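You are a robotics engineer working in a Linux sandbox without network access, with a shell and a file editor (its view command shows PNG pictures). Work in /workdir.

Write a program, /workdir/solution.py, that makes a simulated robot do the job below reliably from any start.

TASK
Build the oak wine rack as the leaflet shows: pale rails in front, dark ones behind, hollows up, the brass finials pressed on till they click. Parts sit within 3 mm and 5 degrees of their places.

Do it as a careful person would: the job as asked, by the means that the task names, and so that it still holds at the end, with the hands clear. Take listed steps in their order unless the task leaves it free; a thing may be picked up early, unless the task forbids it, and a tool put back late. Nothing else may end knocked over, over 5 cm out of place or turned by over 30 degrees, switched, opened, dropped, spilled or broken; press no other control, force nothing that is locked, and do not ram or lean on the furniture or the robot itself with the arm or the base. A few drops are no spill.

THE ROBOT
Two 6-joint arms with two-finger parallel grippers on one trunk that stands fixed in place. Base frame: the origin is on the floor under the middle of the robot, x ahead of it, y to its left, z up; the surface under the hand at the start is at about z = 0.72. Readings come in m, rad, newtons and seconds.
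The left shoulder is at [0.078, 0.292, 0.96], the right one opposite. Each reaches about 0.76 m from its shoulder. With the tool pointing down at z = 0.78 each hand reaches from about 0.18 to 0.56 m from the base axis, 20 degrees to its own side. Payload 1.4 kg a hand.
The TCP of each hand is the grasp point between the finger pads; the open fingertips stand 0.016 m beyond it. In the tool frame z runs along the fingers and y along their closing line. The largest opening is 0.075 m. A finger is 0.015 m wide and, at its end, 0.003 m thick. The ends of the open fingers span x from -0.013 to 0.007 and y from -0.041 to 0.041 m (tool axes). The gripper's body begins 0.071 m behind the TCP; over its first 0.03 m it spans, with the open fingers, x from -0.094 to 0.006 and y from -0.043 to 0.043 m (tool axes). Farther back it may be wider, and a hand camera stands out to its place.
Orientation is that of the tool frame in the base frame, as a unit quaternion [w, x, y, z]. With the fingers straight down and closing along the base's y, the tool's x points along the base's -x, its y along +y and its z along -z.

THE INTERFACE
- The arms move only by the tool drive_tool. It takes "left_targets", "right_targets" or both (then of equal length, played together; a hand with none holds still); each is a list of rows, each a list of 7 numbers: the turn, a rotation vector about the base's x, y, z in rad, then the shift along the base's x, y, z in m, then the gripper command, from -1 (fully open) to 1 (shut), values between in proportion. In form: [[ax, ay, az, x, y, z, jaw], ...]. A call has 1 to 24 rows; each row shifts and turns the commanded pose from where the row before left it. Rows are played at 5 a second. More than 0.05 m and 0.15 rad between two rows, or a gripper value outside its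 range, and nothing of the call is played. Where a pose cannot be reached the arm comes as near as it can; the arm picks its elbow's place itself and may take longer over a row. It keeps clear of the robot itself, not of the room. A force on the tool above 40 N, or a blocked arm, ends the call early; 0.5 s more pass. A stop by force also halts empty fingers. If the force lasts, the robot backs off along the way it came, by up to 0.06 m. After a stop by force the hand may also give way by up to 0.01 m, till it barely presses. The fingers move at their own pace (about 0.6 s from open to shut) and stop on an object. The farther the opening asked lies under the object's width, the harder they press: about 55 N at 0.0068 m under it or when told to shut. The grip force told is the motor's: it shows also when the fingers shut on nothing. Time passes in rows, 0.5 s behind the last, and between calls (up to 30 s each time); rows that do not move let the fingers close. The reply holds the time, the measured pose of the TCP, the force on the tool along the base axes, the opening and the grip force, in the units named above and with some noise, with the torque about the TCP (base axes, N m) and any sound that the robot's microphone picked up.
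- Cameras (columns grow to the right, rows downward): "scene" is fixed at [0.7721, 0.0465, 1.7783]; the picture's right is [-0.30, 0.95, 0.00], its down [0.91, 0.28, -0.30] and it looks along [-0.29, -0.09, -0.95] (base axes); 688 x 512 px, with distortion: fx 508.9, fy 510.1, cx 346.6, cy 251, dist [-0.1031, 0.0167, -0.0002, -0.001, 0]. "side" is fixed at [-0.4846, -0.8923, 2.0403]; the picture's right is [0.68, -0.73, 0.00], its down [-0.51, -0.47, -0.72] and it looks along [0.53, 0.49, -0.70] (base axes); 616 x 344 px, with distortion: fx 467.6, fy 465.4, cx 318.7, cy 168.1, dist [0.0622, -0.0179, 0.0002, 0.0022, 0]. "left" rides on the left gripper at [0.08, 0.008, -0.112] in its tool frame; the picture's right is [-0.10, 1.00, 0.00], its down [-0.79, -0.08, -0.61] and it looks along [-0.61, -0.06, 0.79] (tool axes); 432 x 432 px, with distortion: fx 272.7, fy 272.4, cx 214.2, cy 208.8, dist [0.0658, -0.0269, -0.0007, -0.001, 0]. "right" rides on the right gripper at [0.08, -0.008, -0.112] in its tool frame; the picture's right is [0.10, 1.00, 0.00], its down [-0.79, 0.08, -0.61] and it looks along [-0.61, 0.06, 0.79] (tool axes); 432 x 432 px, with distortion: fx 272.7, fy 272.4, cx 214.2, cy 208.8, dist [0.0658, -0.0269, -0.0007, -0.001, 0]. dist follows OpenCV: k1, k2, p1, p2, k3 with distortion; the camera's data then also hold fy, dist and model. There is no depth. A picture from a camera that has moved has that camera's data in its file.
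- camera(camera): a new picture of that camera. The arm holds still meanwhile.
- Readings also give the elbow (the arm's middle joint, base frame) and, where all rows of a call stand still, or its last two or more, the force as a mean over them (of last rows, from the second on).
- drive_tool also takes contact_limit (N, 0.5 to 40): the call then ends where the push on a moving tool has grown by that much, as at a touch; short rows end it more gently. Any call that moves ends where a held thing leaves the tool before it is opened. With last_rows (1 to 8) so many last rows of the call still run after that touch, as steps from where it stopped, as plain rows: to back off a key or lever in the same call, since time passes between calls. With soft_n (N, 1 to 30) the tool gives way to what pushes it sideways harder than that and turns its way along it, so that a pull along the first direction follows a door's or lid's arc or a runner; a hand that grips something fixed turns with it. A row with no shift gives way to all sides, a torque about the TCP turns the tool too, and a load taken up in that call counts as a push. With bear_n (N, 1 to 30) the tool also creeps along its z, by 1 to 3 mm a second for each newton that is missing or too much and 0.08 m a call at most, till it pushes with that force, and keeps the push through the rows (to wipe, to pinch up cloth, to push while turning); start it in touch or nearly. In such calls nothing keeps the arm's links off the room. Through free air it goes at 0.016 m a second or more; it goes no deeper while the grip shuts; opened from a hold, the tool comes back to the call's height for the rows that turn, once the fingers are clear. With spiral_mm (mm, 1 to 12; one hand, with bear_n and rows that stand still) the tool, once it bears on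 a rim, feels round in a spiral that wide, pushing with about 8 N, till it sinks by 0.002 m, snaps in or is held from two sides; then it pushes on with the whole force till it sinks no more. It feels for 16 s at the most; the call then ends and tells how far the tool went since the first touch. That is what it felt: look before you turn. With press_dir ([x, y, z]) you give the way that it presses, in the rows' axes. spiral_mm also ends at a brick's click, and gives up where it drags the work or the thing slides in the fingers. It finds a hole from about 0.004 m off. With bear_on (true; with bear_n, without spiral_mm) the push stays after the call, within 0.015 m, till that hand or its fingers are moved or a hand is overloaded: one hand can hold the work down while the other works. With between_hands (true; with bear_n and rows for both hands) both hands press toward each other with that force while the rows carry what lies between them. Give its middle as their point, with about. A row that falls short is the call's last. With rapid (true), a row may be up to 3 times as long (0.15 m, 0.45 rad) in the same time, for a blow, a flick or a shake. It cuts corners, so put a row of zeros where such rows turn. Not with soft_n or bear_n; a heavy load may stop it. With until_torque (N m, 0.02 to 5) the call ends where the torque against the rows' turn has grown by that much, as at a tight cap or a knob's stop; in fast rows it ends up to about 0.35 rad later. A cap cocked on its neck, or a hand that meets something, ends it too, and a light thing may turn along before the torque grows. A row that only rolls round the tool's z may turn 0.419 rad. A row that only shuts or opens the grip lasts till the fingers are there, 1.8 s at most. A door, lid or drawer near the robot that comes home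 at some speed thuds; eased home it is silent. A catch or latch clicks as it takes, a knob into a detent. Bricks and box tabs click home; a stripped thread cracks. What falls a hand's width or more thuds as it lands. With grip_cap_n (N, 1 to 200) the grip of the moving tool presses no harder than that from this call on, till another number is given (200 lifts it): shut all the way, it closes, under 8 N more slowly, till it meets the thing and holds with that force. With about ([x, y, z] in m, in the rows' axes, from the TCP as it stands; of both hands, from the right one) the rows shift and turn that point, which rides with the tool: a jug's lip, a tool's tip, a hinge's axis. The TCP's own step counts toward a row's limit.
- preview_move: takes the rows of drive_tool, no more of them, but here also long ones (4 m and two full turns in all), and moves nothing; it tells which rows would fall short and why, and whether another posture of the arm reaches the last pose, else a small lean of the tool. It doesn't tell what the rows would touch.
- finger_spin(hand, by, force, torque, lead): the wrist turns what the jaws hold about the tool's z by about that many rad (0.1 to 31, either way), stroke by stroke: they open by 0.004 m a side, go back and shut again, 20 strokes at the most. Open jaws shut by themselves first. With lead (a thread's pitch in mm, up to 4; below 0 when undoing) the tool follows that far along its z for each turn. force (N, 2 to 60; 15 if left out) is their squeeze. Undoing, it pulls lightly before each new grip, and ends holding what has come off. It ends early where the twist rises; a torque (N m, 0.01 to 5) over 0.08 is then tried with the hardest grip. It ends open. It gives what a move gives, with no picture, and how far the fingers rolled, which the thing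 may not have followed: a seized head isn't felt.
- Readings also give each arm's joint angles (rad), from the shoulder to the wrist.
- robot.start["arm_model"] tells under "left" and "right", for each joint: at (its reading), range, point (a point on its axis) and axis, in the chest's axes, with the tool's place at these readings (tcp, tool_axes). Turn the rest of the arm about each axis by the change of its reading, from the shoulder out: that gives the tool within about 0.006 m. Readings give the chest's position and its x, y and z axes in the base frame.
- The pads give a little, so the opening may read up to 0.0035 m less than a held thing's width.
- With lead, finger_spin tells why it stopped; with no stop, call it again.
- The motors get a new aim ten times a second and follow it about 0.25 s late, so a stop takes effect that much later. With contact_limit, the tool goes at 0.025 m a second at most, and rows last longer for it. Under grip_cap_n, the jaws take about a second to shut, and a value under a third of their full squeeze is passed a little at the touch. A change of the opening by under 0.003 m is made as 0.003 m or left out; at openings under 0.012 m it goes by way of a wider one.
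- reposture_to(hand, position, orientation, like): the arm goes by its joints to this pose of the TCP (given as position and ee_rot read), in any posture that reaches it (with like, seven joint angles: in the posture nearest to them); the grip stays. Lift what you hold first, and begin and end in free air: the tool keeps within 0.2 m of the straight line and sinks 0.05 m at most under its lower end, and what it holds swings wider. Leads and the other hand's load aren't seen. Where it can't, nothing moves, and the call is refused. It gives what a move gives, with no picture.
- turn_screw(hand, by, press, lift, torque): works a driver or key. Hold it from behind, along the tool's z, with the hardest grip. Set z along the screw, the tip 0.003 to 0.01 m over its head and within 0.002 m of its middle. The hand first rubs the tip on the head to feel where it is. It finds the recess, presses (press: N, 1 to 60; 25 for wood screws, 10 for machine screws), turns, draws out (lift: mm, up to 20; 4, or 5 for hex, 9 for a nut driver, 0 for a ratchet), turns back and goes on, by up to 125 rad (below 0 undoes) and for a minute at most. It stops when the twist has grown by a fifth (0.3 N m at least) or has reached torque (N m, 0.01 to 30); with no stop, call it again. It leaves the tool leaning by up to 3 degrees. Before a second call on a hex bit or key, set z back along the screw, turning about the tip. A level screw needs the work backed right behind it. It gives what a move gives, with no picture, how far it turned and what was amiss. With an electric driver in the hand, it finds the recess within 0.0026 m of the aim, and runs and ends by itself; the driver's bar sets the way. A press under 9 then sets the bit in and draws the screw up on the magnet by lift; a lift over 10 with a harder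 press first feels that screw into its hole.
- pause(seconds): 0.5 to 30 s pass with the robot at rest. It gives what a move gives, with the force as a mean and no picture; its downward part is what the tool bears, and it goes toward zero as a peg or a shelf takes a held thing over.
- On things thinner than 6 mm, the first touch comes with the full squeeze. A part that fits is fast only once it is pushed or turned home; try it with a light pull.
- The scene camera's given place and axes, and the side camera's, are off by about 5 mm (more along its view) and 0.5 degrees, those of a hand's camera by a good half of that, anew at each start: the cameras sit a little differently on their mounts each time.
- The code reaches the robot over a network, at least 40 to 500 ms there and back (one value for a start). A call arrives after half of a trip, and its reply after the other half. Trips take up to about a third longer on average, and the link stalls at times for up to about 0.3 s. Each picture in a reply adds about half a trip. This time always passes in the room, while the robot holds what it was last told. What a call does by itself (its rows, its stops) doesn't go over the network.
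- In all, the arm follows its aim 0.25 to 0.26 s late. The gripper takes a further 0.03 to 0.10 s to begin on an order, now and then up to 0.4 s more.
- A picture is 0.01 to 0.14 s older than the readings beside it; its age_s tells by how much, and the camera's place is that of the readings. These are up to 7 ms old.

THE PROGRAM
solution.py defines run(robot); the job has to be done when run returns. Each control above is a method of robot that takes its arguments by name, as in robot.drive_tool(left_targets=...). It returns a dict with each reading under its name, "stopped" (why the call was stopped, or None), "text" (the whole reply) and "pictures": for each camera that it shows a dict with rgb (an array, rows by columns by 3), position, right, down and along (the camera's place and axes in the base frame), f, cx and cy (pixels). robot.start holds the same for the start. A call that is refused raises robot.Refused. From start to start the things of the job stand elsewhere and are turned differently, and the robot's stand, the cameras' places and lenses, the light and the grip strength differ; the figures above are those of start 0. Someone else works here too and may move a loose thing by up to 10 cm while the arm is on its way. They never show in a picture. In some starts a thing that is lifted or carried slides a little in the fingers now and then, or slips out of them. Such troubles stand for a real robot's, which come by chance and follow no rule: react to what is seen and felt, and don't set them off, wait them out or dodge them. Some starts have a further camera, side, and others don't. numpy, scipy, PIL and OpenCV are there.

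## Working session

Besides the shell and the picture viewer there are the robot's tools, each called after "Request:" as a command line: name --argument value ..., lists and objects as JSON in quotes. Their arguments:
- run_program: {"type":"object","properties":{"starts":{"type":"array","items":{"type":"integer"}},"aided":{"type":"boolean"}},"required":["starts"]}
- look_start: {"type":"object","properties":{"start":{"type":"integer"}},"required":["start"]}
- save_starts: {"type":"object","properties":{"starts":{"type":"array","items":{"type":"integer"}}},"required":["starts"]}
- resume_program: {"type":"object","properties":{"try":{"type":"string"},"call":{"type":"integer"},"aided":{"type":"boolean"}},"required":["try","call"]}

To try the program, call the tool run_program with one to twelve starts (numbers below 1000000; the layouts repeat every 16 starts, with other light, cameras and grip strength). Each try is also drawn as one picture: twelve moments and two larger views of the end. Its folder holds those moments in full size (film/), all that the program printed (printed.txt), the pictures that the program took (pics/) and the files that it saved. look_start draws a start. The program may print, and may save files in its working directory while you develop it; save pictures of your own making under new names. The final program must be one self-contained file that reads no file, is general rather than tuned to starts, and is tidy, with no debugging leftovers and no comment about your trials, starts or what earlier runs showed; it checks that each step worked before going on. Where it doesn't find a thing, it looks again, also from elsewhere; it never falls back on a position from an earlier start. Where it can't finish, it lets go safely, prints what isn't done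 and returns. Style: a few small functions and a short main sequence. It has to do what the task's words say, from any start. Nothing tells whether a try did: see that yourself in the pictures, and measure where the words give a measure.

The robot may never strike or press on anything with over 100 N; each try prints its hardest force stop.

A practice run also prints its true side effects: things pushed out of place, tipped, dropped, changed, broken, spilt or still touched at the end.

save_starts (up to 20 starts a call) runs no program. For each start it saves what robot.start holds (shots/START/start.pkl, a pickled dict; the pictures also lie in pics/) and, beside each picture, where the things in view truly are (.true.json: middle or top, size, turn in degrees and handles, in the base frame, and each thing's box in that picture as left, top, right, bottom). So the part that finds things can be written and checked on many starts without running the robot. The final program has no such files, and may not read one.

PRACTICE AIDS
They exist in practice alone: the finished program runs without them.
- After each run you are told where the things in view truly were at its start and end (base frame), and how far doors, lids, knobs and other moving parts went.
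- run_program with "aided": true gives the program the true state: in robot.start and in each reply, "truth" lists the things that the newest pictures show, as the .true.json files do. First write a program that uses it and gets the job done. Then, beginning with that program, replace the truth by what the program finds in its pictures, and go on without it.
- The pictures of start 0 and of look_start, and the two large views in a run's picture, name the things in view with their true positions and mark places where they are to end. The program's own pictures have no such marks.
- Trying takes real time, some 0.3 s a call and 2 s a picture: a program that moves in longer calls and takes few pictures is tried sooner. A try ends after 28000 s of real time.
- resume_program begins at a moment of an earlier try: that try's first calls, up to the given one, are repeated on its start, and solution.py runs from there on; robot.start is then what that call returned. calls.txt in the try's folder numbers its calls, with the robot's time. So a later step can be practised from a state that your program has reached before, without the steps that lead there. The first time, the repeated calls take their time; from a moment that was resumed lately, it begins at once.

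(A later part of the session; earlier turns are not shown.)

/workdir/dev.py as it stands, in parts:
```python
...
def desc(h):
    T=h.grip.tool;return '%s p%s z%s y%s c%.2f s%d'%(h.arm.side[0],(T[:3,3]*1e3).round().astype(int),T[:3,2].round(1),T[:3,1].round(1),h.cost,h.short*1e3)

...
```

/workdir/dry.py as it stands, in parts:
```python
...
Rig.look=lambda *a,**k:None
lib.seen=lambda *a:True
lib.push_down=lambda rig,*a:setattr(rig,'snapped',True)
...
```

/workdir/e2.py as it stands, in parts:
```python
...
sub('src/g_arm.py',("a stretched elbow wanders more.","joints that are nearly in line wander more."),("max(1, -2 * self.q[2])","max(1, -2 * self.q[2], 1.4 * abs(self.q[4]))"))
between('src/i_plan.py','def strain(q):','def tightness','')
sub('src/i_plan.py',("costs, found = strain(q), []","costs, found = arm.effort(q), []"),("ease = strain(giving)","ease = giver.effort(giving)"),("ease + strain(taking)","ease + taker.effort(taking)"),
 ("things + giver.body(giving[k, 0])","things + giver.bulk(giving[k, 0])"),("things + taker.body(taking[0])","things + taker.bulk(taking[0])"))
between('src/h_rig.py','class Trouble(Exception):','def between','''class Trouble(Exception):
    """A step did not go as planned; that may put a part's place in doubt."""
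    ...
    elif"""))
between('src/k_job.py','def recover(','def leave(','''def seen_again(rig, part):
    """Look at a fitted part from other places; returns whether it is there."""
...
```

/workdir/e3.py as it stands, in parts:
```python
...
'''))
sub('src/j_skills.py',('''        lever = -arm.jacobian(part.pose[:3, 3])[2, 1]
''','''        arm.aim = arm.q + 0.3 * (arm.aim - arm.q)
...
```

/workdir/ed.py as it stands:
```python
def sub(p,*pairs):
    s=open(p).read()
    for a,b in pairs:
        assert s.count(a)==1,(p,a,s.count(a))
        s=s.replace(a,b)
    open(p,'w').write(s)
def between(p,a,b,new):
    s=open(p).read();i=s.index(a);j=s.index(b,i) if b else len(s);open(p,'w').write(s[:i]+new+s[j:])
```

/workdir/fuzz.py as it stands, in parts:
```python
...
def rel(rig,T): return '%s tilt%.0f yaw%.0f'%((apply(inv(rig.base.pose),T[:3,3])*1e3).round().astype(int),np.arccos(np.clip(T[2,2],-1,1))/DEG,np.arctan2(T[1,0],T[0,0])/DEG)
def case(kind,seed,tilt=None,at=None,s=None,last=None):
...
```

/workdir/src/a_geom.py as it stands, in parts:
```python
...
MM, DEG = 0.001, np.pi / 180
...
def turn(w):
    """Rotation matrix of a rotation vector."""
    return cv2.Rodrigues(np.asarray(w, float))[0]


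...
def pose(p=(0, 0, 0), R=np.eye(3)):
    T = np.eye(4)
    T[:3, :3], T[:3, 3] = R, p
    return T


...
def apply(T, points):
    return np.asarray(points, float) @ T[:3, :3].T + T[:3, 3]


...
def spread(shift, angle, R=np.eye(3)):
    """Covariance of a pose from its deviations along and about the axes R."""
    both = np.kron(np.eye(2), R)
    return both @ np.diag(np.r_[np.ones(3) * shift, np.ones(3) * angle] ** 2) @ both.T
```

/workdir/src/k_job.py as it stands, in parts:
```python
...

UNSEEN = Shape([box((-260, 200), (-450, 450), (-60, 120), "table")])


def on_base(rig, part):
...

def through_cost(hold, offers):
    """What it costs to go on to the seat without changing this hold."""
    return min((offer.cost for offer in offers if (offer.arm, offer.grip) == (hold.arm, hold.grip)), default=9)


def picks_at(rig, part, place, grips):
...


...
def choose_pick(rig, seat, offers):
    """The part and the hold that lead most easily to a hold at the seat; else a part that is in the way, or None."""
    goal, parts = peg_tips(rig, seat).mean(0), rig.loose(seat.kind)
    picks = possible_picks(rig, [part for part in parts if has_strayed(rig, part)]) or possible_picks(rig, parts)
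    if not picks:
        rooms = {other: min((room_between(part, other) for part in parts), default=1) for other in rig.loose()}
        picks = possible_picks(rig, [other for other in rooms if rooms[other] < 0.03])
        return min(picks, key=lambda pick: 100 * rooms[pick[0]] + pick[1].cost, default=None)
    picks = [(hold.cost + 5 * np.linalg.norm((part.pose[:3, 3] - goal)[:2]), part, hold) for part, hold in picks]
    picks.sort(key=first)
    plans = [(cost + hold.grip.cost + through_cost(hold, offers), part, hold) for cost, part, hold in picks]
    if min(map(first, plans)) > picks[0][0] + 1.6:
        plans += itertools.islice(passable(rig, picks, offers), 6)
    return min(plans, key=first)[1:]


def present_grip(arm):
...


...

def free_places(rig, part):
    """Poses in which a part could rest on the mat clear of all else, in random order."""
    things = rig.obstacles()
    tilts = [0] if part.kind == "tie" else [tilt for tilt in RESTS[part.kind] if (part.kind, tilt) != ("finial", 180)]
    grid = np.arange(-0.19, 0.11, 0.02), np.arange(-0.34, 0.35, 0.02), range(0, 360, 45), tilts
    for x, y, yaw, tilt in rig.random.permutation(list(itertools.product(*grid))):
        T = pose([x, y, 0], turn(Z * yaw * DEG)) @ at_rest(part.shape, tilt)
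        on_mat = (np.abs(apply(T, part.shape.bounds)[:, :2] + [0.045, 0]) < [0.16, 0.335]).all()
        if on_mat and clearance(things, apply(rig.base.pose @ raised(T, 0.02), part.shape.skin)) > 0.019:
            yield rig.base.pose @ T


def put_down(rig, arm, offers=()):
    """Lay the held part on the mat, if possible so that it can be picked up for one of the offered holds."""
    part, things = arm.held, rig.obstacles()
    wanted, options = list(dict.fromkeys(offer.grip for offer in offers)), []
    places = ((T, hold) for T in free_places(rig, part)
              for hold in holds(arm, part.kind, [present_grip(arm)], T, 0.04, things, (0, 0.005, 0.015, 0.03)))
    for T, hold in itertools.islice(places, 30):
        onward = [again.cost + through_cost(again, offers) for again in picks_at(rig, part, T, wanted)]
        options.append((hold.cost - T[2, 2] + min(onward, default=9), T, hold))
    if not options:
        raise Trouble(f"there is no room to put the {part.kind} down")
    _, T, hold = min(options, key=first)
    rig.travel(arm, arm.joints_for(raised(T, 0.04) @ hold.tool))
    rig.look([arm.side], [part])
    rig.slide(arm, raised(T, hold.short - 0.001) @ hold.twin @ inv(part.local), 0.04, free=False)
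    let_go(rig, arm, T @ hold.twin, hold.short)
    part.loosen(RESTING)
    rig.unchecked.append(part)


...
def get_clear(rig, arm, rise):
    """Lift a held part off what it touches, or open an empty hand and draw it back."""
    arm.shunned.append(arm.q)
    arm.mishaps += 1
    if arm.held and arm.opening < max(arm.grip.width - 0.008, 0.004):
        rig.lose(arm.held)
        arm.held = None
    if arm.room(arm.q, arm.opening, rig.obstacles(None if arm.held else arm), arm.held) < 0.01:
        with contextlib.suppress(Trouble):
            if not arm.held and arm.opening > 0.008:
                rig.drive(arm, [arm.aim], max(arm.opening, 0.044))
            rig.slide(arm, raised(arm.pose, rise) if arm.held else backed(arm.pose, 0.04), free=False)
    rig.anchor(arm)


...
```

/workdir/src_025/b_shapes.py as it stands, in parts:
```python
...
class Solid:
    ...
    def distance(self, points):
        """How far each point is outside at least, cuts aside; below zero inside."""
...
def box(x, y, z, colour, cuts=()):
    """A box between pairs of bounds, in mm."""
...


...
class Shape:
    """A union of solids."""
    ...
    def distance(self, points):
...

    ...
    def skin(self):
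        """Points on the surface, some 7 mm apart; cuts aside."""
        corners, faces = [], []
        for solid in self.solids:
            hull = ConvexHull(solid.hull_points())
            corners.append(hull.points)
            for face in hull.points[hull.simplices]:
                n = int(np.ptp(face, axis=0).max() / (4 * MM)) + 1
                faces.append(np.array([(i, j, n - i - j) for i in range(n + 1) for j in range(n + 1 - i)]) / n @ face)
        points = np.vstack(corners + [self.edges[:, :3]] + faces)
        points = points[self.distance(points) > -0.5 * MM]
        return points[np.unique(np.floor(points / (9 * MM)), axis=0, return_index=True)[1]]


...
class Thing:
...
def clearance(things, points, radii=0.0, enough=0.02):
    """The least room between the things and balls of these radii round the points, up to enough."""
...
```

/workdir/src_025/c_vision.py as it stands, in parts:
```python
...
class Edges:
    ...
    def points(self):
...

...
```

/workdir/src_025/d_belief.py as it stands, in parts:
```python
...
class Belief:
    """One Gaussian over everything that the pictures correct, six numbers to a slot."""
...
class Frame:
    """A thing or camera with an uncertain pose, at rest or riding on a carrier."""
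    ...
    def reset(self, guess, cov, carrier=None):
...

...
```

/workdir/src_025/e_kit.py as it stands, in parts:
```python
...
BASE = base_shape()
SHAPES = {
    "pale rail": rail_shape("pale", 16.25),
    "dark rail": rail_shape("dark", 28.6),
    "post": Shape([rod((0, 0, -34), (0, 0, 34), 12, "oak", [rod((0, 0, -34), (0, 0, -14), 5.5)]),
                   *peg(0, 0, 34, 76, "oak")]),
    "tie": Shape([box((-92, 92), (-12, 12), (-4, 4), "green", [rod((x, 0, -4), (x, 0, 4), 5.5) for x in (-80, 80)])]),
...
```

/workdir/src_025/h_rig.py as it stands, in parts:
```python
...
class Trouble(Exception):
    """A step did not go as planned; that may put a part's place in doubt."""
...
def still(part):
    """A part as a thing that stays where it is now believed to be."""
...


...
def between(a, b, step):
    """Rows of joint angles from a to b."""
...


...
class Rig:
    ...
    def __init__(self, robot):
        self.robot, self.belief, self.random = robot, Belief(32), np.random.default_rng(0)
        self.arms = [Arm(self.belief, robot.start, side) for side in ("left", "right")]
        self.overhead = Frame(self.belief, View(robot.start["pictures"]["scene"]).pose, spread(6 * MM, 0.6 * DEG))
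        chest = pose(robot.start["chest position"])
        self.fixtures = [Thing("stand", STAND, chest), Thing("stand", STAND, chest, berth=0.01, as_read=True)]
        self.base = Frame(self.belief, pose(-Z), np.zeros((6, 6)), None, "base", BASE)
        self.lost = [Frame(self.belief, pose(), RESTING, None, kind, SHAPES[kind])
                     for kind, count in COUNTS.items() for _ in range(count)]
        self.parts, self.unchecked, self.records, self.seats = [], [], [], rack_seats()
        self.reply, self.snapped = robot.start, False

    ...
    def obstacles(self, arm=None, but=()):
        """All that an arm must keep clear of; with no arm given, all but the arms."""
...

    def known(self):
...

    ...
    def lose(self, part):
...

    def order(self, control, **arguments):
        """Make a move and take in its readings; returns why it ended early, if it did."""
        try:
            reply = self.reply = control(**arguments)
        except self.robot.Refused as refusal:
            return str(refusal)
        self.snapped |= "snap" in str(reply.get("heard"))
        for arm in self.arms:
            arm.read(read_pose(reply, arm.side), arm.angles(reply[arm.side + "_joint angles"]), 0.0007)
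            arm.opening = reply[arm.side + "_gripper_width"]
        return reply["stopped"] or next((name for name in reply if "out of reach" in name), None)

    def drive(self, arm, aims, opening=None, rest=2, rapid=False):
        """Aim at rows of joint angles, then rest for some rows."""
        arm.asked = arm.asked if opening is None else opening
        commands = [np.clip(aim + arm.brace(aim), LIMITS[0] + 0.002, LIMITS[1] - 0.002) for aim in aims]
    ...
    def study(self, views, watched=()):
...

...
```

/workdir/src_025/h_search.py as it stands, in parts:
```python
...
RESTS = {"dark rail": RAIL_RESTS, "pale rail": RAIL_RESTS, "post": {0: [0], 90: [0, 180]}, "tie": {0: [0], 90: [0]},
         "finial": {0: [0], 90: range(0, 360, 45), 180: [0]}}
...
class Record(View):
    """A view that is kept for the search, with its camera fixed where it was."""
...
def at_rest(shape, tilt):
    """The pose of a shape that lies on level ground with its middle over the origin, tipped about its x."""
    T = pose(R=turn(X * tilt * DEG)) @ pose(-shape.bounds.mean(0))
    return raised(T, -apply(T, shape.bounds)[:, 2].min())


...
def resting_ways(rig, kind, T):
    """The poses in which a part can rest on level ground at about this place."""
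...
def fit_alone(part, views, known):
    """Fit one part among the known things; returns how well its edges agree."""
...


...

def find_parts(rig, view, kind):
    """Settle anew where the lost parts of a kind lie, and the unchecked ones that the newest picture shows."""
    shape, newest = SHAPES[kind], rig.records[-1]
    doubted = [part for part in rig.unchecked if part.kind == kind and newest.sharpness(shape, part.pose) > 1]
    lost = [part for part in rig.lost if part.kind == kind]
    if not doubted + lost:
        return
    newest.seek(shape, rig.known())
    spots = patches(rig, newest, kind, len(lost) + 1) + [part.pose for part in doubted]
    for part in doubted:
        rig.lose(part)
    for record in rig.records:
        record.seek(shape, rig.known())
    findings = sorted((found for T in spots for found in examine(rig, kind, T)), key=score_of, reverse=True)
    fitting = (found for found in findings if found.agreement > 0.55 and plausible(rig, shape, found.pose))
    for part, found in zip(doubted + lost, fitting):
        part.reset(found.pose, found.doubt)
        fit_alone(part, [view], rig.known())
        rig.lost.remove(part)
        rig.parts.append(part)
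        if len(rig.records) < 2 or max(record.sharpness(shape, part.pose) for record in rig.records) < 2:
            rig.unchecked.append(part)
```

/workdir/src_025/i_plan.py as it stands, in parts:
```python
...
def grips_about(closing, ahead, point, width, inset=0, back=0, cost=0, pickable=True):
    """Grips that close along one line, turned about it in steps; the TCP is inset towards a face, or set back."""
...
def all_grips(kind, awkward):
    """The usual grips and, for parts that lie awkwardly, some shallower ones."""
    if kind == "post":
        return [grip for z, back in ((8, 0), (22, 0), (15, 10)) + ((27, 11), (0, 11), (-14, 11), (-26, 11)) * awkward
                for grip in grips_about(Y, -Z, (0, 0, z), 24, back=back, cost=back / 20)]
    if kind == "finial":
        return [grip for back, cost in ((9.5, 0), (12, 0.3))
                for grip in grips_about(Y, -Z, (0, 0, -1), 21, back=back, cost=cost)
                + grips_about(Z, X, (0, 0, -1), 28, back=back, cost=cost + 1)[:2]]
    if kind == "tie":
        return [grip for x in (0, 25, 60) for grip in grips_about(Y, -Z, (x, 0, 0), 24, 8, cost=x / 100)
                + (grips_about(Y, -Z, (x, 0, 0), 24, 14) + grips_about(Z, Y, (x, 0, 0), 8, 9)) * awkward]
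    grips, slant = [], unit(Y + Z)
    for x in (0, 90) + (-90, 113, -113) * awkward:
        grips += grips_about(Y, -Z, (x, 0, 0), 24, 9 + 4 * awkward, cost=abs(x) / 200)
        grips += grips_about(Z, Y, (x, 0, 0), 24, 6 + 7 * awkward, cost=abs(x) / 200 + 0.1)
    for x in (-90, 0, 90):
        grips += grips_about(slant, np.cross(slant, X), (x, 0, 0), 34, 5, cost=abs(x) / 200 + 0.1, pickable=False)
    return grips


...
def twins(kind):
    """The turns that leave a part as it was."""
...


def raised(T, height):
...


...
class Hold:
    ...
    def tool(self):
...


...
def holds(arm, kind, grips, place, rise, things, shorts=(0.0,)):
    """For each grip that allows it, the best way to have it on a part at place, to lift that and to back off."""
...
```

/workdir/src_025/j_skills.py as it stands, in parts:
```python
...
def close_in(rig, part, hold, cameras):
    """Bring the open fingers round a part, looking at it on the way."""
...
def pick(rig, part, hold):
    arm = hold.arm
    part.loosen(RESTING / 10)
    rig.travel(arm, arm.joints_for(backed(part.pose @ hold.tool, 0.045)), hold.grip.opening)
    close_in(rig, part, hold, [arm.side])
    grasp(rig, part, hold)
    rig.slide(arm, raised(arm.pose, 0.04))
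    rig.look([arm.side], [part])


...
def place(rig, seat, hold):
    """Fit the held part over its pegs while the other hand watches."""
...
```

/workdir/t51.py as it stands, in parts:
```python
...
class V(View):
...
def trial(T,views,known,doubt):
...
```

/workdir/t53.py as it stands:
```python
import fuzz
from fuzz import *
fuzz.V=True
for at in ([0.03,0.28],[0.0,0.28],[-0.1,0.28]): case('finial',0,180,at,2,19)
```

```bash
cd /workdir && cp -r src src_026 && python3 - <<'EOF'
from ed import *
sub('src/h_search.py',
('''    return raised(T, -apply(T, shape.bounds)[:, 2].min())''','''    return raised(T, -apply(T, shape.edges[:, :3])[:, 2].min())'''),
('''def find_parts(rig, view, kind):''','''def lies_otherwise(rig, name, part):
    """Look closely at a part whose ends look alike from afar; returns whether it rests in another way than believed."""
    view = rig.view(name)
    rig.study([view], [part])
    record, others = Record(view, rig.base), [still(other) for other in [rig.base] + rig.parts if other is not part]
    ways = [part.pose] + [T for T in resting_ways(rig, part.kind, part.pose) if T[:3, 2] @ part.pose[:3, 2] < 0.5]
    doubt = spread([2 * MM, 2 * MM, 0.5 * MM], [0.01, 0.01, 0.2])
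    trials = [Frame(Belief(1), T, doubt, None, part.kind, part.shape) for T in ways]
    best = max(trials, key=lambda trial: fit_alone(trial, [record], others) + 0.05 * (trial is trials[0]))
    if best is not trials[0]:
        part.reset(best.pose, doubt)
    return best is not trials[0]


def find_parts(rig, view, kind):'''))
sub('src/j_skills.py',
('''hold.grip.opening)
    close_in(rig, part, hold, [arm.side])
''','''hold.grip.opening)
    if part.kind == "finial" and lies_otherwise(rig, arm.side, part):
        raise Trouble("the finial lies in another way than it seemed")
    close_in(rig, part, hold, [arm.side])
'''))
sub('src/k_job.py',
('''def through_cost(hold, offers):
    """What it costs to go on to the seat without changing this hold."""
    return min((offer.cost for offer in offers if (offer.arm, offer.grip) == (hold.arm, hold.grip)), default=9)
''','''def onward_cost(kind, place, hold, offers):
    """What it costs to go on to the seat with this hold, or else to lay the part a quarter turn nearer to upright."""
    rest = at_rest(SHAPES[kind], 90 * (place[2, 2] < -0.5))
    detour = 9 + 3 * (rest @ twins(kind) @ hold.grip.tool)[:, 2, 2].min()
    return min((offer.cost for offer in offers if (offer.arm, offer.grip) == (hold.arm, hold.grip)), default=detour)
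'''),
('''    plans = [(cost + hold.grip.cost + through_cost(hold, offers), part, hold) for cost, part, hold in picks]
''','''    plans = [(cost + hold.grip.cost + onward_cost(part.kind, part.pose, hold, offers), part, hold)
             for cost, part, hold in picks]
'''))
between('src/k_job.py','def free_places','    _, T, hold = min(options','''def ways_down(rig, arm, tilt):
    """Free places on the mat, in random order, where the held part can be laid tipped so; each with the hold there."""
    part, things = arm.held, rig.obstacles()
    grid = np.arange(-0.19, 0.11, 0.02), np.arange(-0.34, 0.35, 0.02), range(0, 360, 45)
    for x, y, yaw in rig.random.permutation(list(itertools.product(*grid))):
        T = pose([x, y, 0], turn(Z * yaw * DEG)) @ at_rest(part.shape, tilt)
        on_mat, T = (np.abs(apply(T, part.shape.bounds)[:, :2] + [0.045, 0]) < [0.16, 0.335]).all(), rig.base.pose @ T
        if on_mat and clearance(things, apply(raised(T, 0.02), part.shape.skin)) > 0.019:
            for hold in holds(arm, part.kind, [present_grip(arm)], T, 0.04, things, (0, 0.005, 0.015, 0.03)):
                yield T, hold


def put_down(rig, arm, offers=()):
    """Lay the held part on the mat, if possible so that it can be picked up for one of the offered holds."""
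    part, wanted, options = arm.held, list(dict.fromkeys(offer.grip for offer in offers)), []
    for tilt in RESTS[part.kind]:
        tippy = (part.kind, tilt) in (("tie", 90), ("finial", 180))
        for T, hold in itertools.islice(ways_down(rig, arm, tilt), 0 if tippy and options else 15):
            onward = [again.cost + onward_cost(part.kind, T, again, offers) for again in picks_at(rig, part, T, wanted)]
            options.append((hold.cost - T[2, 2] + min(onward, default=12), T, hold))
    if not options:
        raise Trouble(f"there is no room to put the {part.kind} down")
''')
sub('src/k_job.py',
('''    if arm.held and arm.opening < max(arm.grip.width - 0.008, 0.004):
        rig.lose(arm.held)
        arm.held = None
    if arm.room''','''    if arm.room'''))
sub('src/h_rig.py',
('''            arm.opening = reply[arm.side + "_gripper_width"]
        return reply["stopped"] or next((name for name in reply if "out of reach" in name), None)
''','''            arm.opening = reply[arm.side + "_gripper_width"]
            if arm.held and arm.opening < max(arm.grip.width - 0.008, 0.004):
                why, _ = f"the {arm.held.kind} has slipped out", self.lose(arm.held)
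                arm.held = None
        return why
'''),
('''        self.snapped |= "snap" in str(reply.get("heard"))
''','''        self.snapped |= "snap" in str(reply.get("heard"))
        why = reply["stopped"] or next((name for name in reply if "out of reach" in name), None)
'''))
sub('src/h_rig.py',('''                why, _ = f"the {arm.held.kind} has slipped out", self.lose(arm.held)
                arm.held = None
''','''                self.lose(arm.held)
                arm.held, why = None, "the part has slipped out of the fingers"
'''))
EOF
grep -n "anchor\|\.held" src/*.py | cut -c1-170
cat > t54.py <<'EOF'
from t51 import *
class R: pass
res={}
for d in D:
    if d['held'] or not d['ctx'].startswith('- pick') or d['k']>1: continue
    v=V(d['views'][0]);known=[Thing(k,{**SHAPES,'base':BASE}[k],T) for k,T in d['known']]
    rig=R();rig.base=known[0];P=d['T'];t0=time.time()
    ways=[P]+[T for T in resting_ways(rig,'finial',P) if T[:3,2]@P[:3,2]<0.5]
    a=[trial(T,[v],known,spread([2*MM,2*MM,0.5*MM],[0.01,0.01,0.2]))[0] for T in ways]
    res[d['run'][5:],d['n'],d['ctx'][7:36]]=(a[0]-max(a[1:]),a[0],time.time()-t0)
for k,v in sorted(res.items(),key=lambda x:x[1])[:14]: print(*k,np.round(v,2))
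EOF
python3 t54.py; timeout 400 python3 t53.py
```

```text
src/g_arm.py:24:        self.lags, self.held, self.grip = np.array([LAG, LAG]), None, None
src/g_arm.py:90:        if not self.held:
src/g_arm.py:93:        return WEIGHTS[self.held.kind] * jacobian(links, (links[6] @ self.held.local)[:3, 3])[2] / STIFFNESS
src/h_rig.py:143:            if arm.held and arm.opening < max(arm.grip.width - 0.008, 0.004):
src/h_rig.py:144:                self.lose(arm.held)
src/h_rig.py:145:                arm.held, why = None, "the part has slipped out of the fingers"
src/h_rig.py:160:                self.anchor(arm)
src/h_rig.py:214:    def anchor(self, arm):
src/h_rig.py:236:        things, ends, load = self.obstacles(arm), np.array([arm.q, goal]), arm.held
src/h_rig.py:259:        self.follow(arm, path[1:], 0.1 if arm.held else 0.18, opening)
src/j_skills.py:53:        rig.travel(arm, goal, None if arm.held else 0.075)
src/j_skills.py:78:    arm.held, arm.grip, arm.mishaps = part, grip, 0
src/j_skills.py:106:    part, hold, taker = giver.held, meeting.take, meeting.take.arm
src/j_skills.py:111:    giver.held = None
src/j_skills.py:142:    screens = [thing for thing in things if not thing.as_read] + [other.held for other in rig.arms if other.held]
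src/j_skills.py:154:    part, tips, errors, slopes = arm.held, peg_tips(rig, seat), [], []
src/j_skills.py:177:    part = arm.held
src/j_skills.py:203:    part, arm.held = arm.held, None
src/j_skills.py:211:    arm, part = hold.arm, hold.arm.held
src/k_job.py:56:        rig.anchor(arm)
src/k_job.py:87:    while spots and not any(arm.held for arm in rig.arms):
src/k_job.py:158:    return Grip(inv(arm.held.local), arm.grip.width, 0, arm.grip.pickable)
src/k_job.py:184:    part, things = arm.held, rig.obstacles()
src/k_job.py:196:    part, wanted, options = arm.held, list(dict.fromkeys(offer.grip for offer in offers)), []
src/k_job.py:233:        if not any(arm.held for arm in rig.arms):
src/k_job.py:235:        arm = next(arm for arm in rig.arms if arm.held)
src/k_job.py:236:        if arm.held.kind == seat.kind and arm.mishaps < 3:
src/k_job.py:258:    if arm.room(arm.q, arm.opening, rig.obstacles(None if arm.held else arm), arm.held) < 0.01:
src/k_job.py:260:            if not arm.held and arm.opening > 0.008:
src/k_job.py:262:            rig.slide(arm, raised(arm.pose, rise) if arm.held else backed(arm.pose, 0.04), free=False)
src/k_job.py:263:    rig.anchor(arm)
src/k_job.py:268:    for arm in sorted(rig.arms, key=lambda arm: bool(arm.held)):
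src/k_job.py:295:    for arm in sorted(rig.arms, key=lambda arm: bool(arm.held)):
src/k_job.py:298:                if arm.held:
025_start55 234 [-128  181   11] tilt90 yaw88 [-0.23  0.44  0.17]
025_start55 229 [-127  181   11] tilt90 yaw87 [-0.16  0.49  0.17]
025_start27 278 [-183  300   15] tilt0 yaw27  [0.04 0.64 0.22]
025_start55 251 [ -78 -183   11] tilt90 yaw-1 [0.06 0.67 0.29]
025_start20 253 [-183 -300   15] tilt0 yaw15  [0.07 0.75 0.21]
025_start4 293 [-183 -300   15] tilt0 yaw13  [0.08 0.73 0.21]
025_start27 319 [  10 -181   11] tilt90 yaw-1 [0.12 0.56 0.2 ]
025_start27 272 [-183  245   15] tilt0 yaw20  [0.13 0.71 0.2 ]
025_start11 267 [-183  245   15] tilt0 yaw2 l [0.14 0.65 0.21]
025_start55 206 [-183 -245   15] tilt0 yaw17  [0.16 0.62 0.24]
025_start4 281 [-120  223   11] tilt90 yaw-7 [0.17 0.66 0.17]
025_start55 217 [-183  300   15] tilt0 yaw-2  [0.18 0.79 0.21]
025_start20 224 [-183 -245   15] tilt0 yaw18  [0.19 0.74 0.21]
025_start55 240 [-183 -300   15] tilt0 yaw6 l [0.2  0.73 0.23]Traceback (most recent call last):
  File "/workdir/t53.py", line 4, in <module>
    for at in ([0.03,0.28],[0.0,0.28],[-0.1,0.28]): case('finial',0,180,at,2,19)
                                                    ~~~~^^^^^^^^^^^^^^^^^^^^^^^^
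  File "/workdir/fuzz.py", line 25, in case
    try: work_on(rig,seat)
         ~~~~~~~^^^^^^^^^^
  File "/workdir/src/k_job.py", line 234, in work_on
    fetch(rig, seat, offers)
    ~~~~~^^^^^^^^^^^^^^^^^^^
  File "/workdir/src/k_job.py", line 225, in fetch
    pick(rig, part, hold)
    ~~~~^^^^^^^^^^^^^^^^^
  File "/workdir/src/j_skills.py", line 97, in pick
    if part.kind == "finial" and lies_otherwise(rig, arm.side, part):
                                 ~~~~~~~~~~~~~~^^^^^^^^^^^^^^^^^^^^^
  File "/workdir/src/h_search.py", line 223, in lies_otherwise
    view = rig.view(name)
  File "/workdir/src/h_rig.py", line 265, in view
    view = View(self.robot.camera(camera=name)["pictures"][name], self.overhead)
                ^^^^^^^^^^^^^^^^^
AttributeError: 'Fake' object has no attribute 'camera'
```

```bash
cd /workdir && sed -i 's/^lib.seen=lambda \*a:True/lib.seen=lambda *a:True\nlib.lies_otherwise=lambda *a:False/' dry.py && (timeout 500 python3 t53.py > /tmp/a.txt 2>&1 & timeout 560 python3 fuzz.py finial 0 60 > /tmp/b.txt 2>&1; wait); cat /tmp/a.txt /tmp/b.txt | cut -c1-330
```

```text
ok   | 0 L2 seat19 finial [ 30 280  13] tilt180 yaw-131 | G l p[ 8  0 -7] z[-0.8  0.   0.6] y[0. 1. 0.] c0.41 s0 | PUTDOWN | G l p[10  0 -1] z[-1.  0. -0.] y[-0. -1. -0.] c0.47 s0 | P c0.08 s0 J3 0.31 | 25s
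ok   | 0 L2 seat19 finial [  0 280  13] tilt180 yaw-131 | G l p[-8  0 -7] z[0.8 0.  0.6] y[-0. -1. -0.] c0.41 s0 | PUTDOWN | G l p[10  0 -1] z[-1.  0. -0.] y[-0. -1. -0.] c0.47 s0 | P c0.08 s0 J3 0.31 | 24s
ok   | 0 L2 seat19 finial [-100  280   13] tilt180 yaw-131 | G l p[ 8  0 -7] z[-0.8  0.   0.6] y[0. 1. 0.] c0.33 s0 | PUTDOWN | G l p[10  0 -1] z[-1.  0. -0.] y[-0. -1. -0.] c0.46 s0 | P c0.08 s0 J3 0.31 | 23s
ok   | 0 L13 seat18 finial [-215 -435   -7] tilt90 yaw-67 | GpGP | 34s
```

```bash
cd /workdir && timeout -s INT 60 python3 fuzz.py finial 1 1 2>&1 | tail -20 | cut -c1-200
```

```text
Traceback (most recent call last):
  File "/workdir/fuzz.py", line 33, in <module>
    for seed in range(int(sys.argv[2]),int(sys.argv[2])+int(sys.argv[3])): case(sys.argv[1],seed)
                                                                           ~~~~^^^^^^^^^^^^^^^^^^
  File "/workdir/fuzz.py", line 21, in case
    if at is not None or clearance(rig.obstacles(but=[part]),apply(raised(T,0.003),part.shape.skin))>0.001 and T[2,3]-O[2]<0.06 and np.ptp([floor_under(rig,part.shape,pose(p-apply(T,part.shape.bounds.
                         ~~~~~~~~~^^^^^^^^^^^^^^^^^^^^^^^^^^^^^^^^^^^^^^^^^^^^^^^^^^^^^^^^^^^^^^^^^^
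  File "/workdir/src/b_shapes.py", line 221, in clearance
    overlap = (shape.lows - slack < local.max(1)).all(1) & (shape.highs + slack > local.min(1)).all(1)
                                                                                  ~~~~~~~~~^^^
KeyboardInterrupt
```

```bash
cd /workdir && python3 - <<'EOF'
from ed import *
sub('src/b_shapes.py',('points = points[self.distance(points) > -0.5 * MM]','points = points[np.abs(self.distance(points)) < 0.5 * MM]'))
EOF
python3 -c "
from lib import *
for k,s in SHAPES.items(): print(k,len(s.skin),s.skin.min(0)*1e3,s.skin.max(0)*1e3)"
(timeout 560 python3 fuzz.py finial 0 30 > /tmp/a.txt 2>&1 & timeout 560 python3 fuzz.py finial 30 30 > /tmp/b.txt 2>&1; wait); cat /tmp/a.txt /tmp/b.txt | cut -c1-330
```

```text
pale rail 344 [-125.  -12.  -12.] [125.  12.  12.]
dark rail 344 [-125.  -12.  -12.] [125.  12.  12.]
post 116 [-11.96 -11.99 -34.  ] [12.  11.9 74. ]
tie 176 [-92. -12.  -4.] [92. 12.  4.]
finial 36 [-10.81 -10.95 -15.  ] [11.   10.58 12.92]
ok   | 0 L13 seat18 finial [-215 -435   -7] tilt90 yaw-67 | GpGP | 33s
ok   | 1 L7 seat18 finial [-180  404   -5] tilt180 yaw112 | GpGP | 30s
ok   | 2 L13 seat17 finial [  55 -367   15] tilt0 yaw-144 | GP | 3s
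FAIL | 3 L12 seat16 finial [50 74 31] tilt0 yaw34 | TROUBLE no finial can be picked up | 38s
ok   | 4 L11 seat19 finial [-98 272  13] tilt180 yaw63 | GpGP | 23s
ok   | 5 L10 seat19 finial [ -50 -193   15] tilt0 yaw19 | GP | 5s
ok   | 6 L7 seat18 finial [ -9 157  11] tilt90 yaw119 | GpGP | 51s
ok   | 7 L15 seat18 finial [  41 -247   13] tilt180 yaw108 | GpGP | 29s
ok   | 8 L11 seat17 finial [-118  260   15] tilt0 yaw-47 | GP | 4s
ok   | 9 L6 seat19 finial [-19 250  13] tilt180 yaw-102 | GpGP | 28s
ok   | 10 L12 seat19 finial [  60 -316   15] tilt0 yaw-175 | GP | 4s
ok   | 11 L2 seat16 finial [ -19 -424   -5] tilt180 yaw53 | GpGP | 18s
ok   | 12 L9 seat17 finial [-164 -289   13] tilt180 yaw126 | GpGP | 29s
ok   | 13 L14 seat19 finial [  54 -215   13] tilt180 yaw28 | GpGP | 38s
ok   | 14 L2 seat19 finial [ 16 324  11] tilt90 yaw-129 | GpGP | 35s
ok   | 15 L14 seat18 finial [-109 -410   -5] tilt180 yaw-154 | GpGP | 35s
ok   | 16 L8 seat18 finial [-197 -137   13] tilt180 yaw-136 | GpGP | 26s
ok   | 17 L11 seat19 finial [ -35 -119   31] tilt0 yaw77 | GP | 5s
ok   | 18 L14 seat17 finial [ -64 -340   15] tilt0 yaw113 | GP | 5s
ok   | 19 L9 seat17 finial [-135 -396   -7] tilt90 yaw112 | GpGP | 48s
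ok   | 20 L14 seat17 finial [-187   20   15] tilt0 yaw147 | GP | 9s
ok   | 21 L4 seat19 finial [  19 -370   11] tilt90 yaw-133 | GP | 4s
ok   | 22 L12 seat17 finial [-199  137   11] tilt90 yaw165 | GP | 6s
ok   | 23 L0 seat18 finial [-185 -348   11] tilt90 yaw-125 | GpGP | 38s
ok   | 30 L1 seat16 finial [-198   83   13] tilt180 yaw-78 | GpGP | 23s
FAIL | 31 L8 seat19 finial [  6 -25  27] tilt90 yaw-116 | TROUBLE no finial can be picked up | 40s
ok   | 32 L14 seat16 finial [ -98 -159   13] tilt180 yaw-113 | GpGP | 28s
ok   | 33 L14 seat17 finial [  88 -222   11] tilt90 yaw-148 | GP | 7s
ok   | 34 L1 seat16 finial [-145  136   15] tilt0 yaw174 | GP | 6s
ok   | 35 L1 seat17 finial [ 97 402  -5] tilt180 yaw35 | GpGP | 22s
FAIL | 36 L6 seat16 finial [-51  32  27] tilt90 yaw-45 | TROUBLE no finial can be picked up | 43s
ok   | 37 L2 seat18 finial [-206  182   11] tilt90 yaw115 | GP | 5s
ok   | 38 L3 seat17 finial [ 22 121  31] tilt0 yaw-24 | GP | 7s
ok   | 39 L15 seat18 finial [  47 -314   15] tilt0 yaw82 | GP | 5s
ok   | 40 L8 seat18 finial [ 100 -396   -3] tilt0 yaw-112 | GP | 4s
ok   | 41 L10 seat19 finial [-186  294   13] tilt180 yaw-54 | GpGP | 34s
ok   | 42 L1 seat19 finial [ 70 178  11] tilt90 yaw34 | GpGP | 23s
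ok   | 43 L8 seat18 finial [-152  227   11] tilt90 yaw95 | GP | 5s
ok   | 44 L10 seat16 finial [-88 422  -5] tilt180 yaw58 | GpGP | 23s
ok   | 45 L14 seat18 finial [ 37 281  13] tilt180 yaw-176 | GpGP | 44s
ok   | 46 L8 seat19 finial [-135  110   15] tilt0 yaw-24 | GP | 8s
ok   | 47 L1 seat18 finial [ -67 -356   11] tilt90 yaw-12 | GP | 5s
ok   | 48 L2 seat17 finial [-50 175  11] tilt90 yaw-125 | GpGP | 18s
ok   | 49 L0 seat17 finial [-225  249   -5] tilt180 yaw-2 | GpGpGP | 58s
ok   | 50 L12 seat19 finial [-38 426  -5] tilt180 yaw85 | GpGP | 31s
ok   | 51 L6 seat19 finial [-141 -250   13] tilt180 yaw-77 | GpGP | 26s
ok   | 52 L15 seat18 finial [ -48 -444   -3] tilt0 yaw-162 | GP | 5s
ok   | 53 L12 seat16 finial [-114  390   -5] tilt180 yaw38 | GpGP | 22s
ok   | 54 L4 seat16 finial [-202   70   15] tilt0 yaw31 | GP | 6s
ok   | 55 L15 seat19 finial [-154 -243   13] tilt180 yaw177 | GpGP | 29s
ok   | 56 L5 seat18 finial [113 202  11] tilt90 yaw-164 | GP | 6s
ok   | 57 L1 seat18 finial [  64 -144   13] tilt180 yaw142 | GpGP | 23s
ok   | 58 L8 seat17 finial [-145 -262   11] tilt90 yaw-56 | GP | 5s
```

```bash
cd /workdir && (timeout 570 python3 fuzz.py rail 100 60 > /tmp/a.txt 2>&1 & (timeout 330 python3 fuzz.py post 200 40; timeout 240 python3 fuzz.py tie 300 30) > /tmp/b.txt 2>&1; wait); cat /tmp/a.txt /tmp/b.txt | cut -c1-330 | awk '/^FAIL|Error|Trace/{print} /^ok/{split($0,a,"|"); c[a[3]]++} END{for(k in c) print k,c[k]}'
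```

```text
FAIL | 116 L3 seat1 pale rail [-7 98 28] tilt90 yaw46 | G r p[90  6  0] z[ 0.6 -0.8  0. ] y[-0. -0. -1.] c0.28 s0 | PUTDOWN | TROUBLE there is no room to put the pale rail down | 8s
FAIL | 148 L1 seat7 pale rail [100 324  12] tilt90 yaw79 | TROUBLE no pale rail can be picked up | 3s
FAIL | 209 L11 seat4 post [  -6 -427   -6] tilt90 yaw50 | G r p[10  0 12] z[-1.   0.   0.3] y[-0. -1. -0.] c0.52 s0 | PUTDOWN | G r p[10  0 12] z[-1.   0.   0.3] y[-0. -1. -0.] c0.41 s0 | PUTDOWN | G r p[10  0 12] z[-1.   0.   0.3] y[-0. -1. -0.] c0.41 s0 | PUTDOWN | G r p[10  0 12] z[-1.   0.   0.3] y[-0. -1. -0.] c0.41 s0 | PU
FAIL | 308 L10 seat15 tie [ 41 -45  28] tilt90 yaw-81 | TROUBLE no tie can be picked up | 16s
FAIL | 317 L3 seat15 tie [-118 -353   12] tilt90 yaw110 | G r p[60 -9  0] z[0. 1. 0.] y[0. 0. 1.] c0.03 s0 | G l p[0 0 8] z[-0.6  0.  -0.8] y[-0. -1. -0.] c0.00 s0 | TROUBLE no free way | 13s
 GGP  56
 GP  26
 GpGP  4
```

```bash
cd /workdir && cat > t55.py <<'EOF'
import fuzz
from fuzz import *
fuzz.V=True
_fm=lib.find_meeting
def fm(rig,giver,grip,kind,offers,things):
    m=_fm(rig,giver,grip,kind,offers,things);print('  meeting',sys._getframe(1).f_code.co_name,giver.side,grip.tool[:3,3]*1e3,grip.tool[:3,2],m and round(m.cost,2),sum(o.arm is not giver for o in offers));return m
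lib.find_meeting=fm
_pick=lib.pick
def pk(rig,part,hold): print('PICK',rel(rig,part.pose),desc(hold));_pick(rig,part,hold)
lib.pick=pk
case(sys.argv[1],int(sys.argv[2]))
EOF
timeout 300 python3 t55.py post 209 2>&1 | head -50 | cut -c1-160
```

```text
  meeting passable right [-9.24  0.   11.17] [0.92 0.   0.38] None 112
  meeting passable right [ 9.24  0.   11.17] [-0.92  0.    0.38] None 112
  meeting passable right [ 9.66  0.   12.41] [-0.97  0.    0.26] None 112
  meeting passable right [-9.66  0.   12.41] [0.97 0.   0.26] None 112
  meeting passable right [ 8.66  0.   10.  ] [-0.87  0.    0.5 ] None 112
  meeting passable right [-8.66  0.   10.  ] [0.87 0.   0.5 ] None 112
  meeting passable right [-7.93  0.    8.91] [0.79 0.   0.61] None 112
  meeting passable right [7.93 0.   8.91] [-0.79  0.    0.61] None 112
PICK [  -6 -427   -6] tilt90 yaw50 r p[10  0 12] z[-1.   0.   0.3] y[-0. -1. -0.] c0.52 s0
  meeting deliver right [ 9.66  0.   12.41] [-0.97  0.    0.26] None 112
  meeting deliver right [ 9.66  0.   12.41] [-0.97  0.    0.26] None 90
  meeting passable right [-9.66  0.   12.41] [0.97 0.   0.26] None 112
  meeting passable right [ 9.66  0.   12.41] [-0.97  0.    0.26] None 112
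  meeting passable right [ 9.24  0.   11.17] [-0.92  0.    0.38] None 112
  meeting passable right [-9.24  0.   11.17] [0.92 0.   0.38] None 112
  meeting passable right [-8.66  0.   10.  ] [0.87 0.   0.5 ] None 112
  meeting passable right [ 8.66  0.   10.  ] [-0.87  0.    0.5 ] None 112
  meeting passable right [-7.93  0.    8.91] [0.79 0.   0.61] None 112
  meeting passable right [7.93 0.   8.91] [-0.79  0.    0.61] None 112
  meeting passable right [-7.07  0.    7.93] [0.71 0.   0.71] None 112
  meeting passable right [7.07 0.   7.93] [-0.71  0.    0.71] None 112
  meeting passable right [-9.91  0.   13.69] [0.99 0.   0.13] None 112
  meeting passable right [ 9.91  0.   13.69] [-0.99  0.    0.13] None 112
PICK [ -31 -180   12] tilt90 yaw135 r p[10  0 12] z[-1.   0.   0.3] y[-0. -1. -0.] c0.41 s0
  meeting deliver right [ 9.66  0.   12.41] [-0.97  0.    0.26] None 112
  meeting deliver right [ 9.66  0.   12.41] [-0.97  0.    0.26] None 90
  meeting passable right [-9.66  0.   12.41] [0.97 0.   0.26] None 112
  meeting passable right [ 9.66  0.   12.41] [-0.97  0.    0.26] None 112
  meeting passable right [ 9.24  0.   11.17] [-0.92  0.    0.38] None 112
  meeting passable right [-9.24  0.   11.17] [0.92 0.   0.38] None 112
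  meeting passable right [-8.66  0.   10.  ] [0.87 0.   0.5 ] None 112
  meeting passable right [ 8.66  0.   10.  ] [-0.87  0.    0.5 ] None 112
  meeting passable right [-7.93  0.    8.91] [0.79 0.   0.61] None 112
  meeting passable right [7.93 0.   8.91] [-0.79  0.    0.61] None 112
  meeting passable right [-7.07  0.    7.93] [0.71 0.   0.71] None 112
  meeting passable right [7.07 0.   7.93] [-0.71  0.    0.71] None 112
  meeting passable right [-9.91  0.   13.69] [0.99 0.   0.13] None 112
  meeting passable right [ 9.91  0.   13.69] [-0.99  0.    0.13] None 112
PICK [ -31 -180   12] tilt90 yaw135 r p[10  0 12] z[-1.   0.   0.3] y[-0. -1. -0.] c0.41 s0
  meeting deliver right [ 9.66  0.   12.41] [-0.97  0.    0.26] None 112
  meeting deliver right [ 9.66  0.   12.41] [-0.97  0.    0.26] None 90
  meeting passable right [-9.66  0.   12.41] [0.97 0.   0.26] None 112
  meeting passable right [ 9.66  0.   12.41] [-0.97  0.    0.26] None 112
  meeting passable right [ 9.24  0.   11.17] [-0.92  0.    0.38] None 112
  meeting passable right [-9.24  0.   11.17] [0.92 0.   0.38] None 112
  meeting passable right [-8.66  0.   10.  ] [0.87 0.   0.5 ] None 112
  meeting passable right [ 8.66  0.   10.  ] [-0.87  0.    0.5 ] None 112
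  meeting passable right [-7.93  0.    8.91] [0.79 0.   0.61] None 112
  meeting passable right [7.93 0.   8.91] [-0.79  0.    0.61] None 112
  meeting passable right [-7.07  0.    7.93] [0.71 0.   0.71] None 112
```

```bash
cd /workdir && python3 - <<'EOF'
from ed import *
between('src/k_job.py','def ways_down','    _, T, hold = min(options','''def free_places(rig, part, tilt):
    """Poses in which a part, tipped so, could rest on the mat clear of all else, in random order."""
    things = rig.obstacles()
    grid = np.arange(-0.19, 0.11, 0.02), np.arange(-0.34, 0.35, 0.02), range(0, 360, 45)
    for x, y, yaw in rig.random.permutation(list(itertools.product(*grid))):
        T = pose([x, y, 0], turn(Z * yaw * DEG)) @ at_rest(part.shape, tilt)
        on_mat = (np.abs(apply(T, part.shape.bounds)[:, :2] + [0.045, 0]) < [0.16, 0.335]).all()
        if on_mat and clearance(things, apply(rig.base.pose @ raised(T, 0.02), part.shape.skin)) > 0.019:
            yield rig.base.pose @ T


def ways_down(rig, arm, places, offers):
    """Ways to lay the held part at some of the places, each with its cost of going on to one of the offered holds."""
    part, things, wanted = arm.held, rig.obstacles(), list(dict.fromkeys(offer.grip for offer in offers))
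    ways = ((T, hold) for T in places
            for hold in holds(arm, part.kind, [present_grip(arm)], T, 0.04, things, (0, 0.005, 0.015, 0.03)))
    for T, hold in itertools.islice(ways, 20):
        onward = [again.cost + onward_cost(part.kind, T, again, offers) for again in picks_at(rig, part, T, wanted)]
        yield hold.cost - T[2, 2] + min(onward, default=12), T, hold


def put_down(rig, arm, offers=()):
    """Lay the held part on the mat, as handily as can be, or else back where it was."""
    part, options = arm.held, []
    for tilt in RESTS[part.kind]:
        if not (options and (part.kind, tilt) in TIPPY):
            options += ways_down(rig, arm, free_places(rig, part, tilt), offers)
    options = options or list(ways_down(rig, arm, [rig.vacated], offers))
    if not options:
        raise Trouble(f"there is no room to put the {part.kind} down")
''')
sub('src/k_job.py',('''UNSEEN = Shape([box((-260, 200), (-450, 450), (-60, 120), "table")])
''','''UNSEEN = Shape([box((-260, 200), (-450, 450), (-60, 120), "table")])
TIPPY = (("tie", 90), ("finial", 180))
'''))
sub('src/h_rig.py',('self.reply, self.snapped = robot.start, False','self.reply, self.snapped, self.vacated = robot.start, False, None'))
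sub('src/j_skills.py',('''    close_in(rig, part, hold, [arm.side])
''','''    close_in(rig, part, hold, [arm.side])
    rig.vacated = part.pose
'''))
sub('src/i_plan.py',('''        return [grip for z, back in ((8, 0), (22, 0), (15, 10)) + ((27, 11), (0, 11), (-14, 11), (-26, 11)) * awkward
                for grip in grips_about(Y, -Z, (0, 0, z), 24, back=back, cost=back / 20)]''',
'''        return [grip for z, back in ((8, 0), (22, 0), (15, 10), (-22, 11)) + ((27, 11), (0, 11), (-11, 11)) * awkward
                for grip in grips_about(Y, -Z, (0, 0, z), 24, back=back, cost=back / 20 + (z < 0))]'''))
EOF
timeout 100 python3 t55.py post 209 2>&1 | tail -4 | cut -c1-260;  timeout 100 python3 t55.py rail 116 2>&1 | tail -1 | cut -c1-360
(timeout 420 python3 fuzz.py post 210 40 > /tmp/a.txt 2>&1 & timeout 420 python3 fuzz.py post 250 40 > /tmp/b.txt 2>&1; wait); cat /tmp/a.txt /tmp/b.txt | cut -c1-330 | awk '/^FAIL|Error|Trace/{print} /^ok/{split($0,a,"|"); c[a[3]]++} END{for(k in c) print k,c[k]}'
```

```text
PICK [ -31 -180   12] tilt90 yaw135 r p[10  0 12] z[-1.   0.   0.3] y[-0. -1. -0.] c0.41 s0
  meeting deliver right [ 9.66  0.   12.41] [-0.97  0.    0.26] None 130
  meeting deliver right [ 9.66  0.   12.41] [-0.97  0.    0.26] None 108
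FAIL | 209 L11 seat4 post [  -6 -427   -6] tilt90 yaw50 | G r p[10  0 12] z[-1.   0.   0.3] y[-0. -1. -0.] c0.52 s0 | PUTDOWN | G r p[10  0 12] z[-1.   0.   0.3] y[-0. -1. -0.] c0.41 s0 | PUTDOWN | G r p[10  0 12] z[-1.   0.   0.3] y[-0. -1. -0.] c0.41 s0 | PU
FAIL | 116 L3 seat1 pale rail [-7 98 28] tilt90 yaw46 | G r p[90  6  0] z[ 0.6 -0.8  0. ] y[-0. -0. -1.] c0.28 s0 | PUTDOWN | G r p[90  6  0] z[ 0.6 -0.8  0. ] y[-0. -0. -1.] c0.28 s0 | PUTDOWN | G r p[90  6  0] z[ 0.6 -0.8  0. ] y[-0. -0. -1.] c0.28 s0 | PUTDOWN | G r p[90  6  0] z[ 0.6 -0.8  0. ] y[-0. -0. -1.] c0.28 s0 | PUTDOWN | G r p[90  6  0] z[ 0.6 -
FAIL | 218 L9 seat11 post [-11 -76  28] tilt90 yaw55 | TROUBLE no post can be picked up | 127s
FAIL | 250 L6 seat3 post [  37 -381   12] tilt90 yaw104 | G r p[10  0 12] z[-1.   0.   0.3] y[-0. -1. -0.] c0.41 s0 | PUTDOWN | G r p[-10   0  12] z[1.  0.  0.3] y[0. 1. 0.] c0.40 s0 | PUTDOWN | G r p[-10   0  12] z[1.  0.  0.3] y[0. 1. 0.] c0.40 s0 | PUTDOWN | G r p[-10   0  12] z[1.  0.  0.3] y[0. 1. 0.] c0.40 s0 | PUTDOWN | G
FAIL | 255 L2 seat10 post [ -6 -56  28] tilt90 yaw118 | TROUBLE no post can be picked up | 118s
 GP  39
 GpGP  6
```

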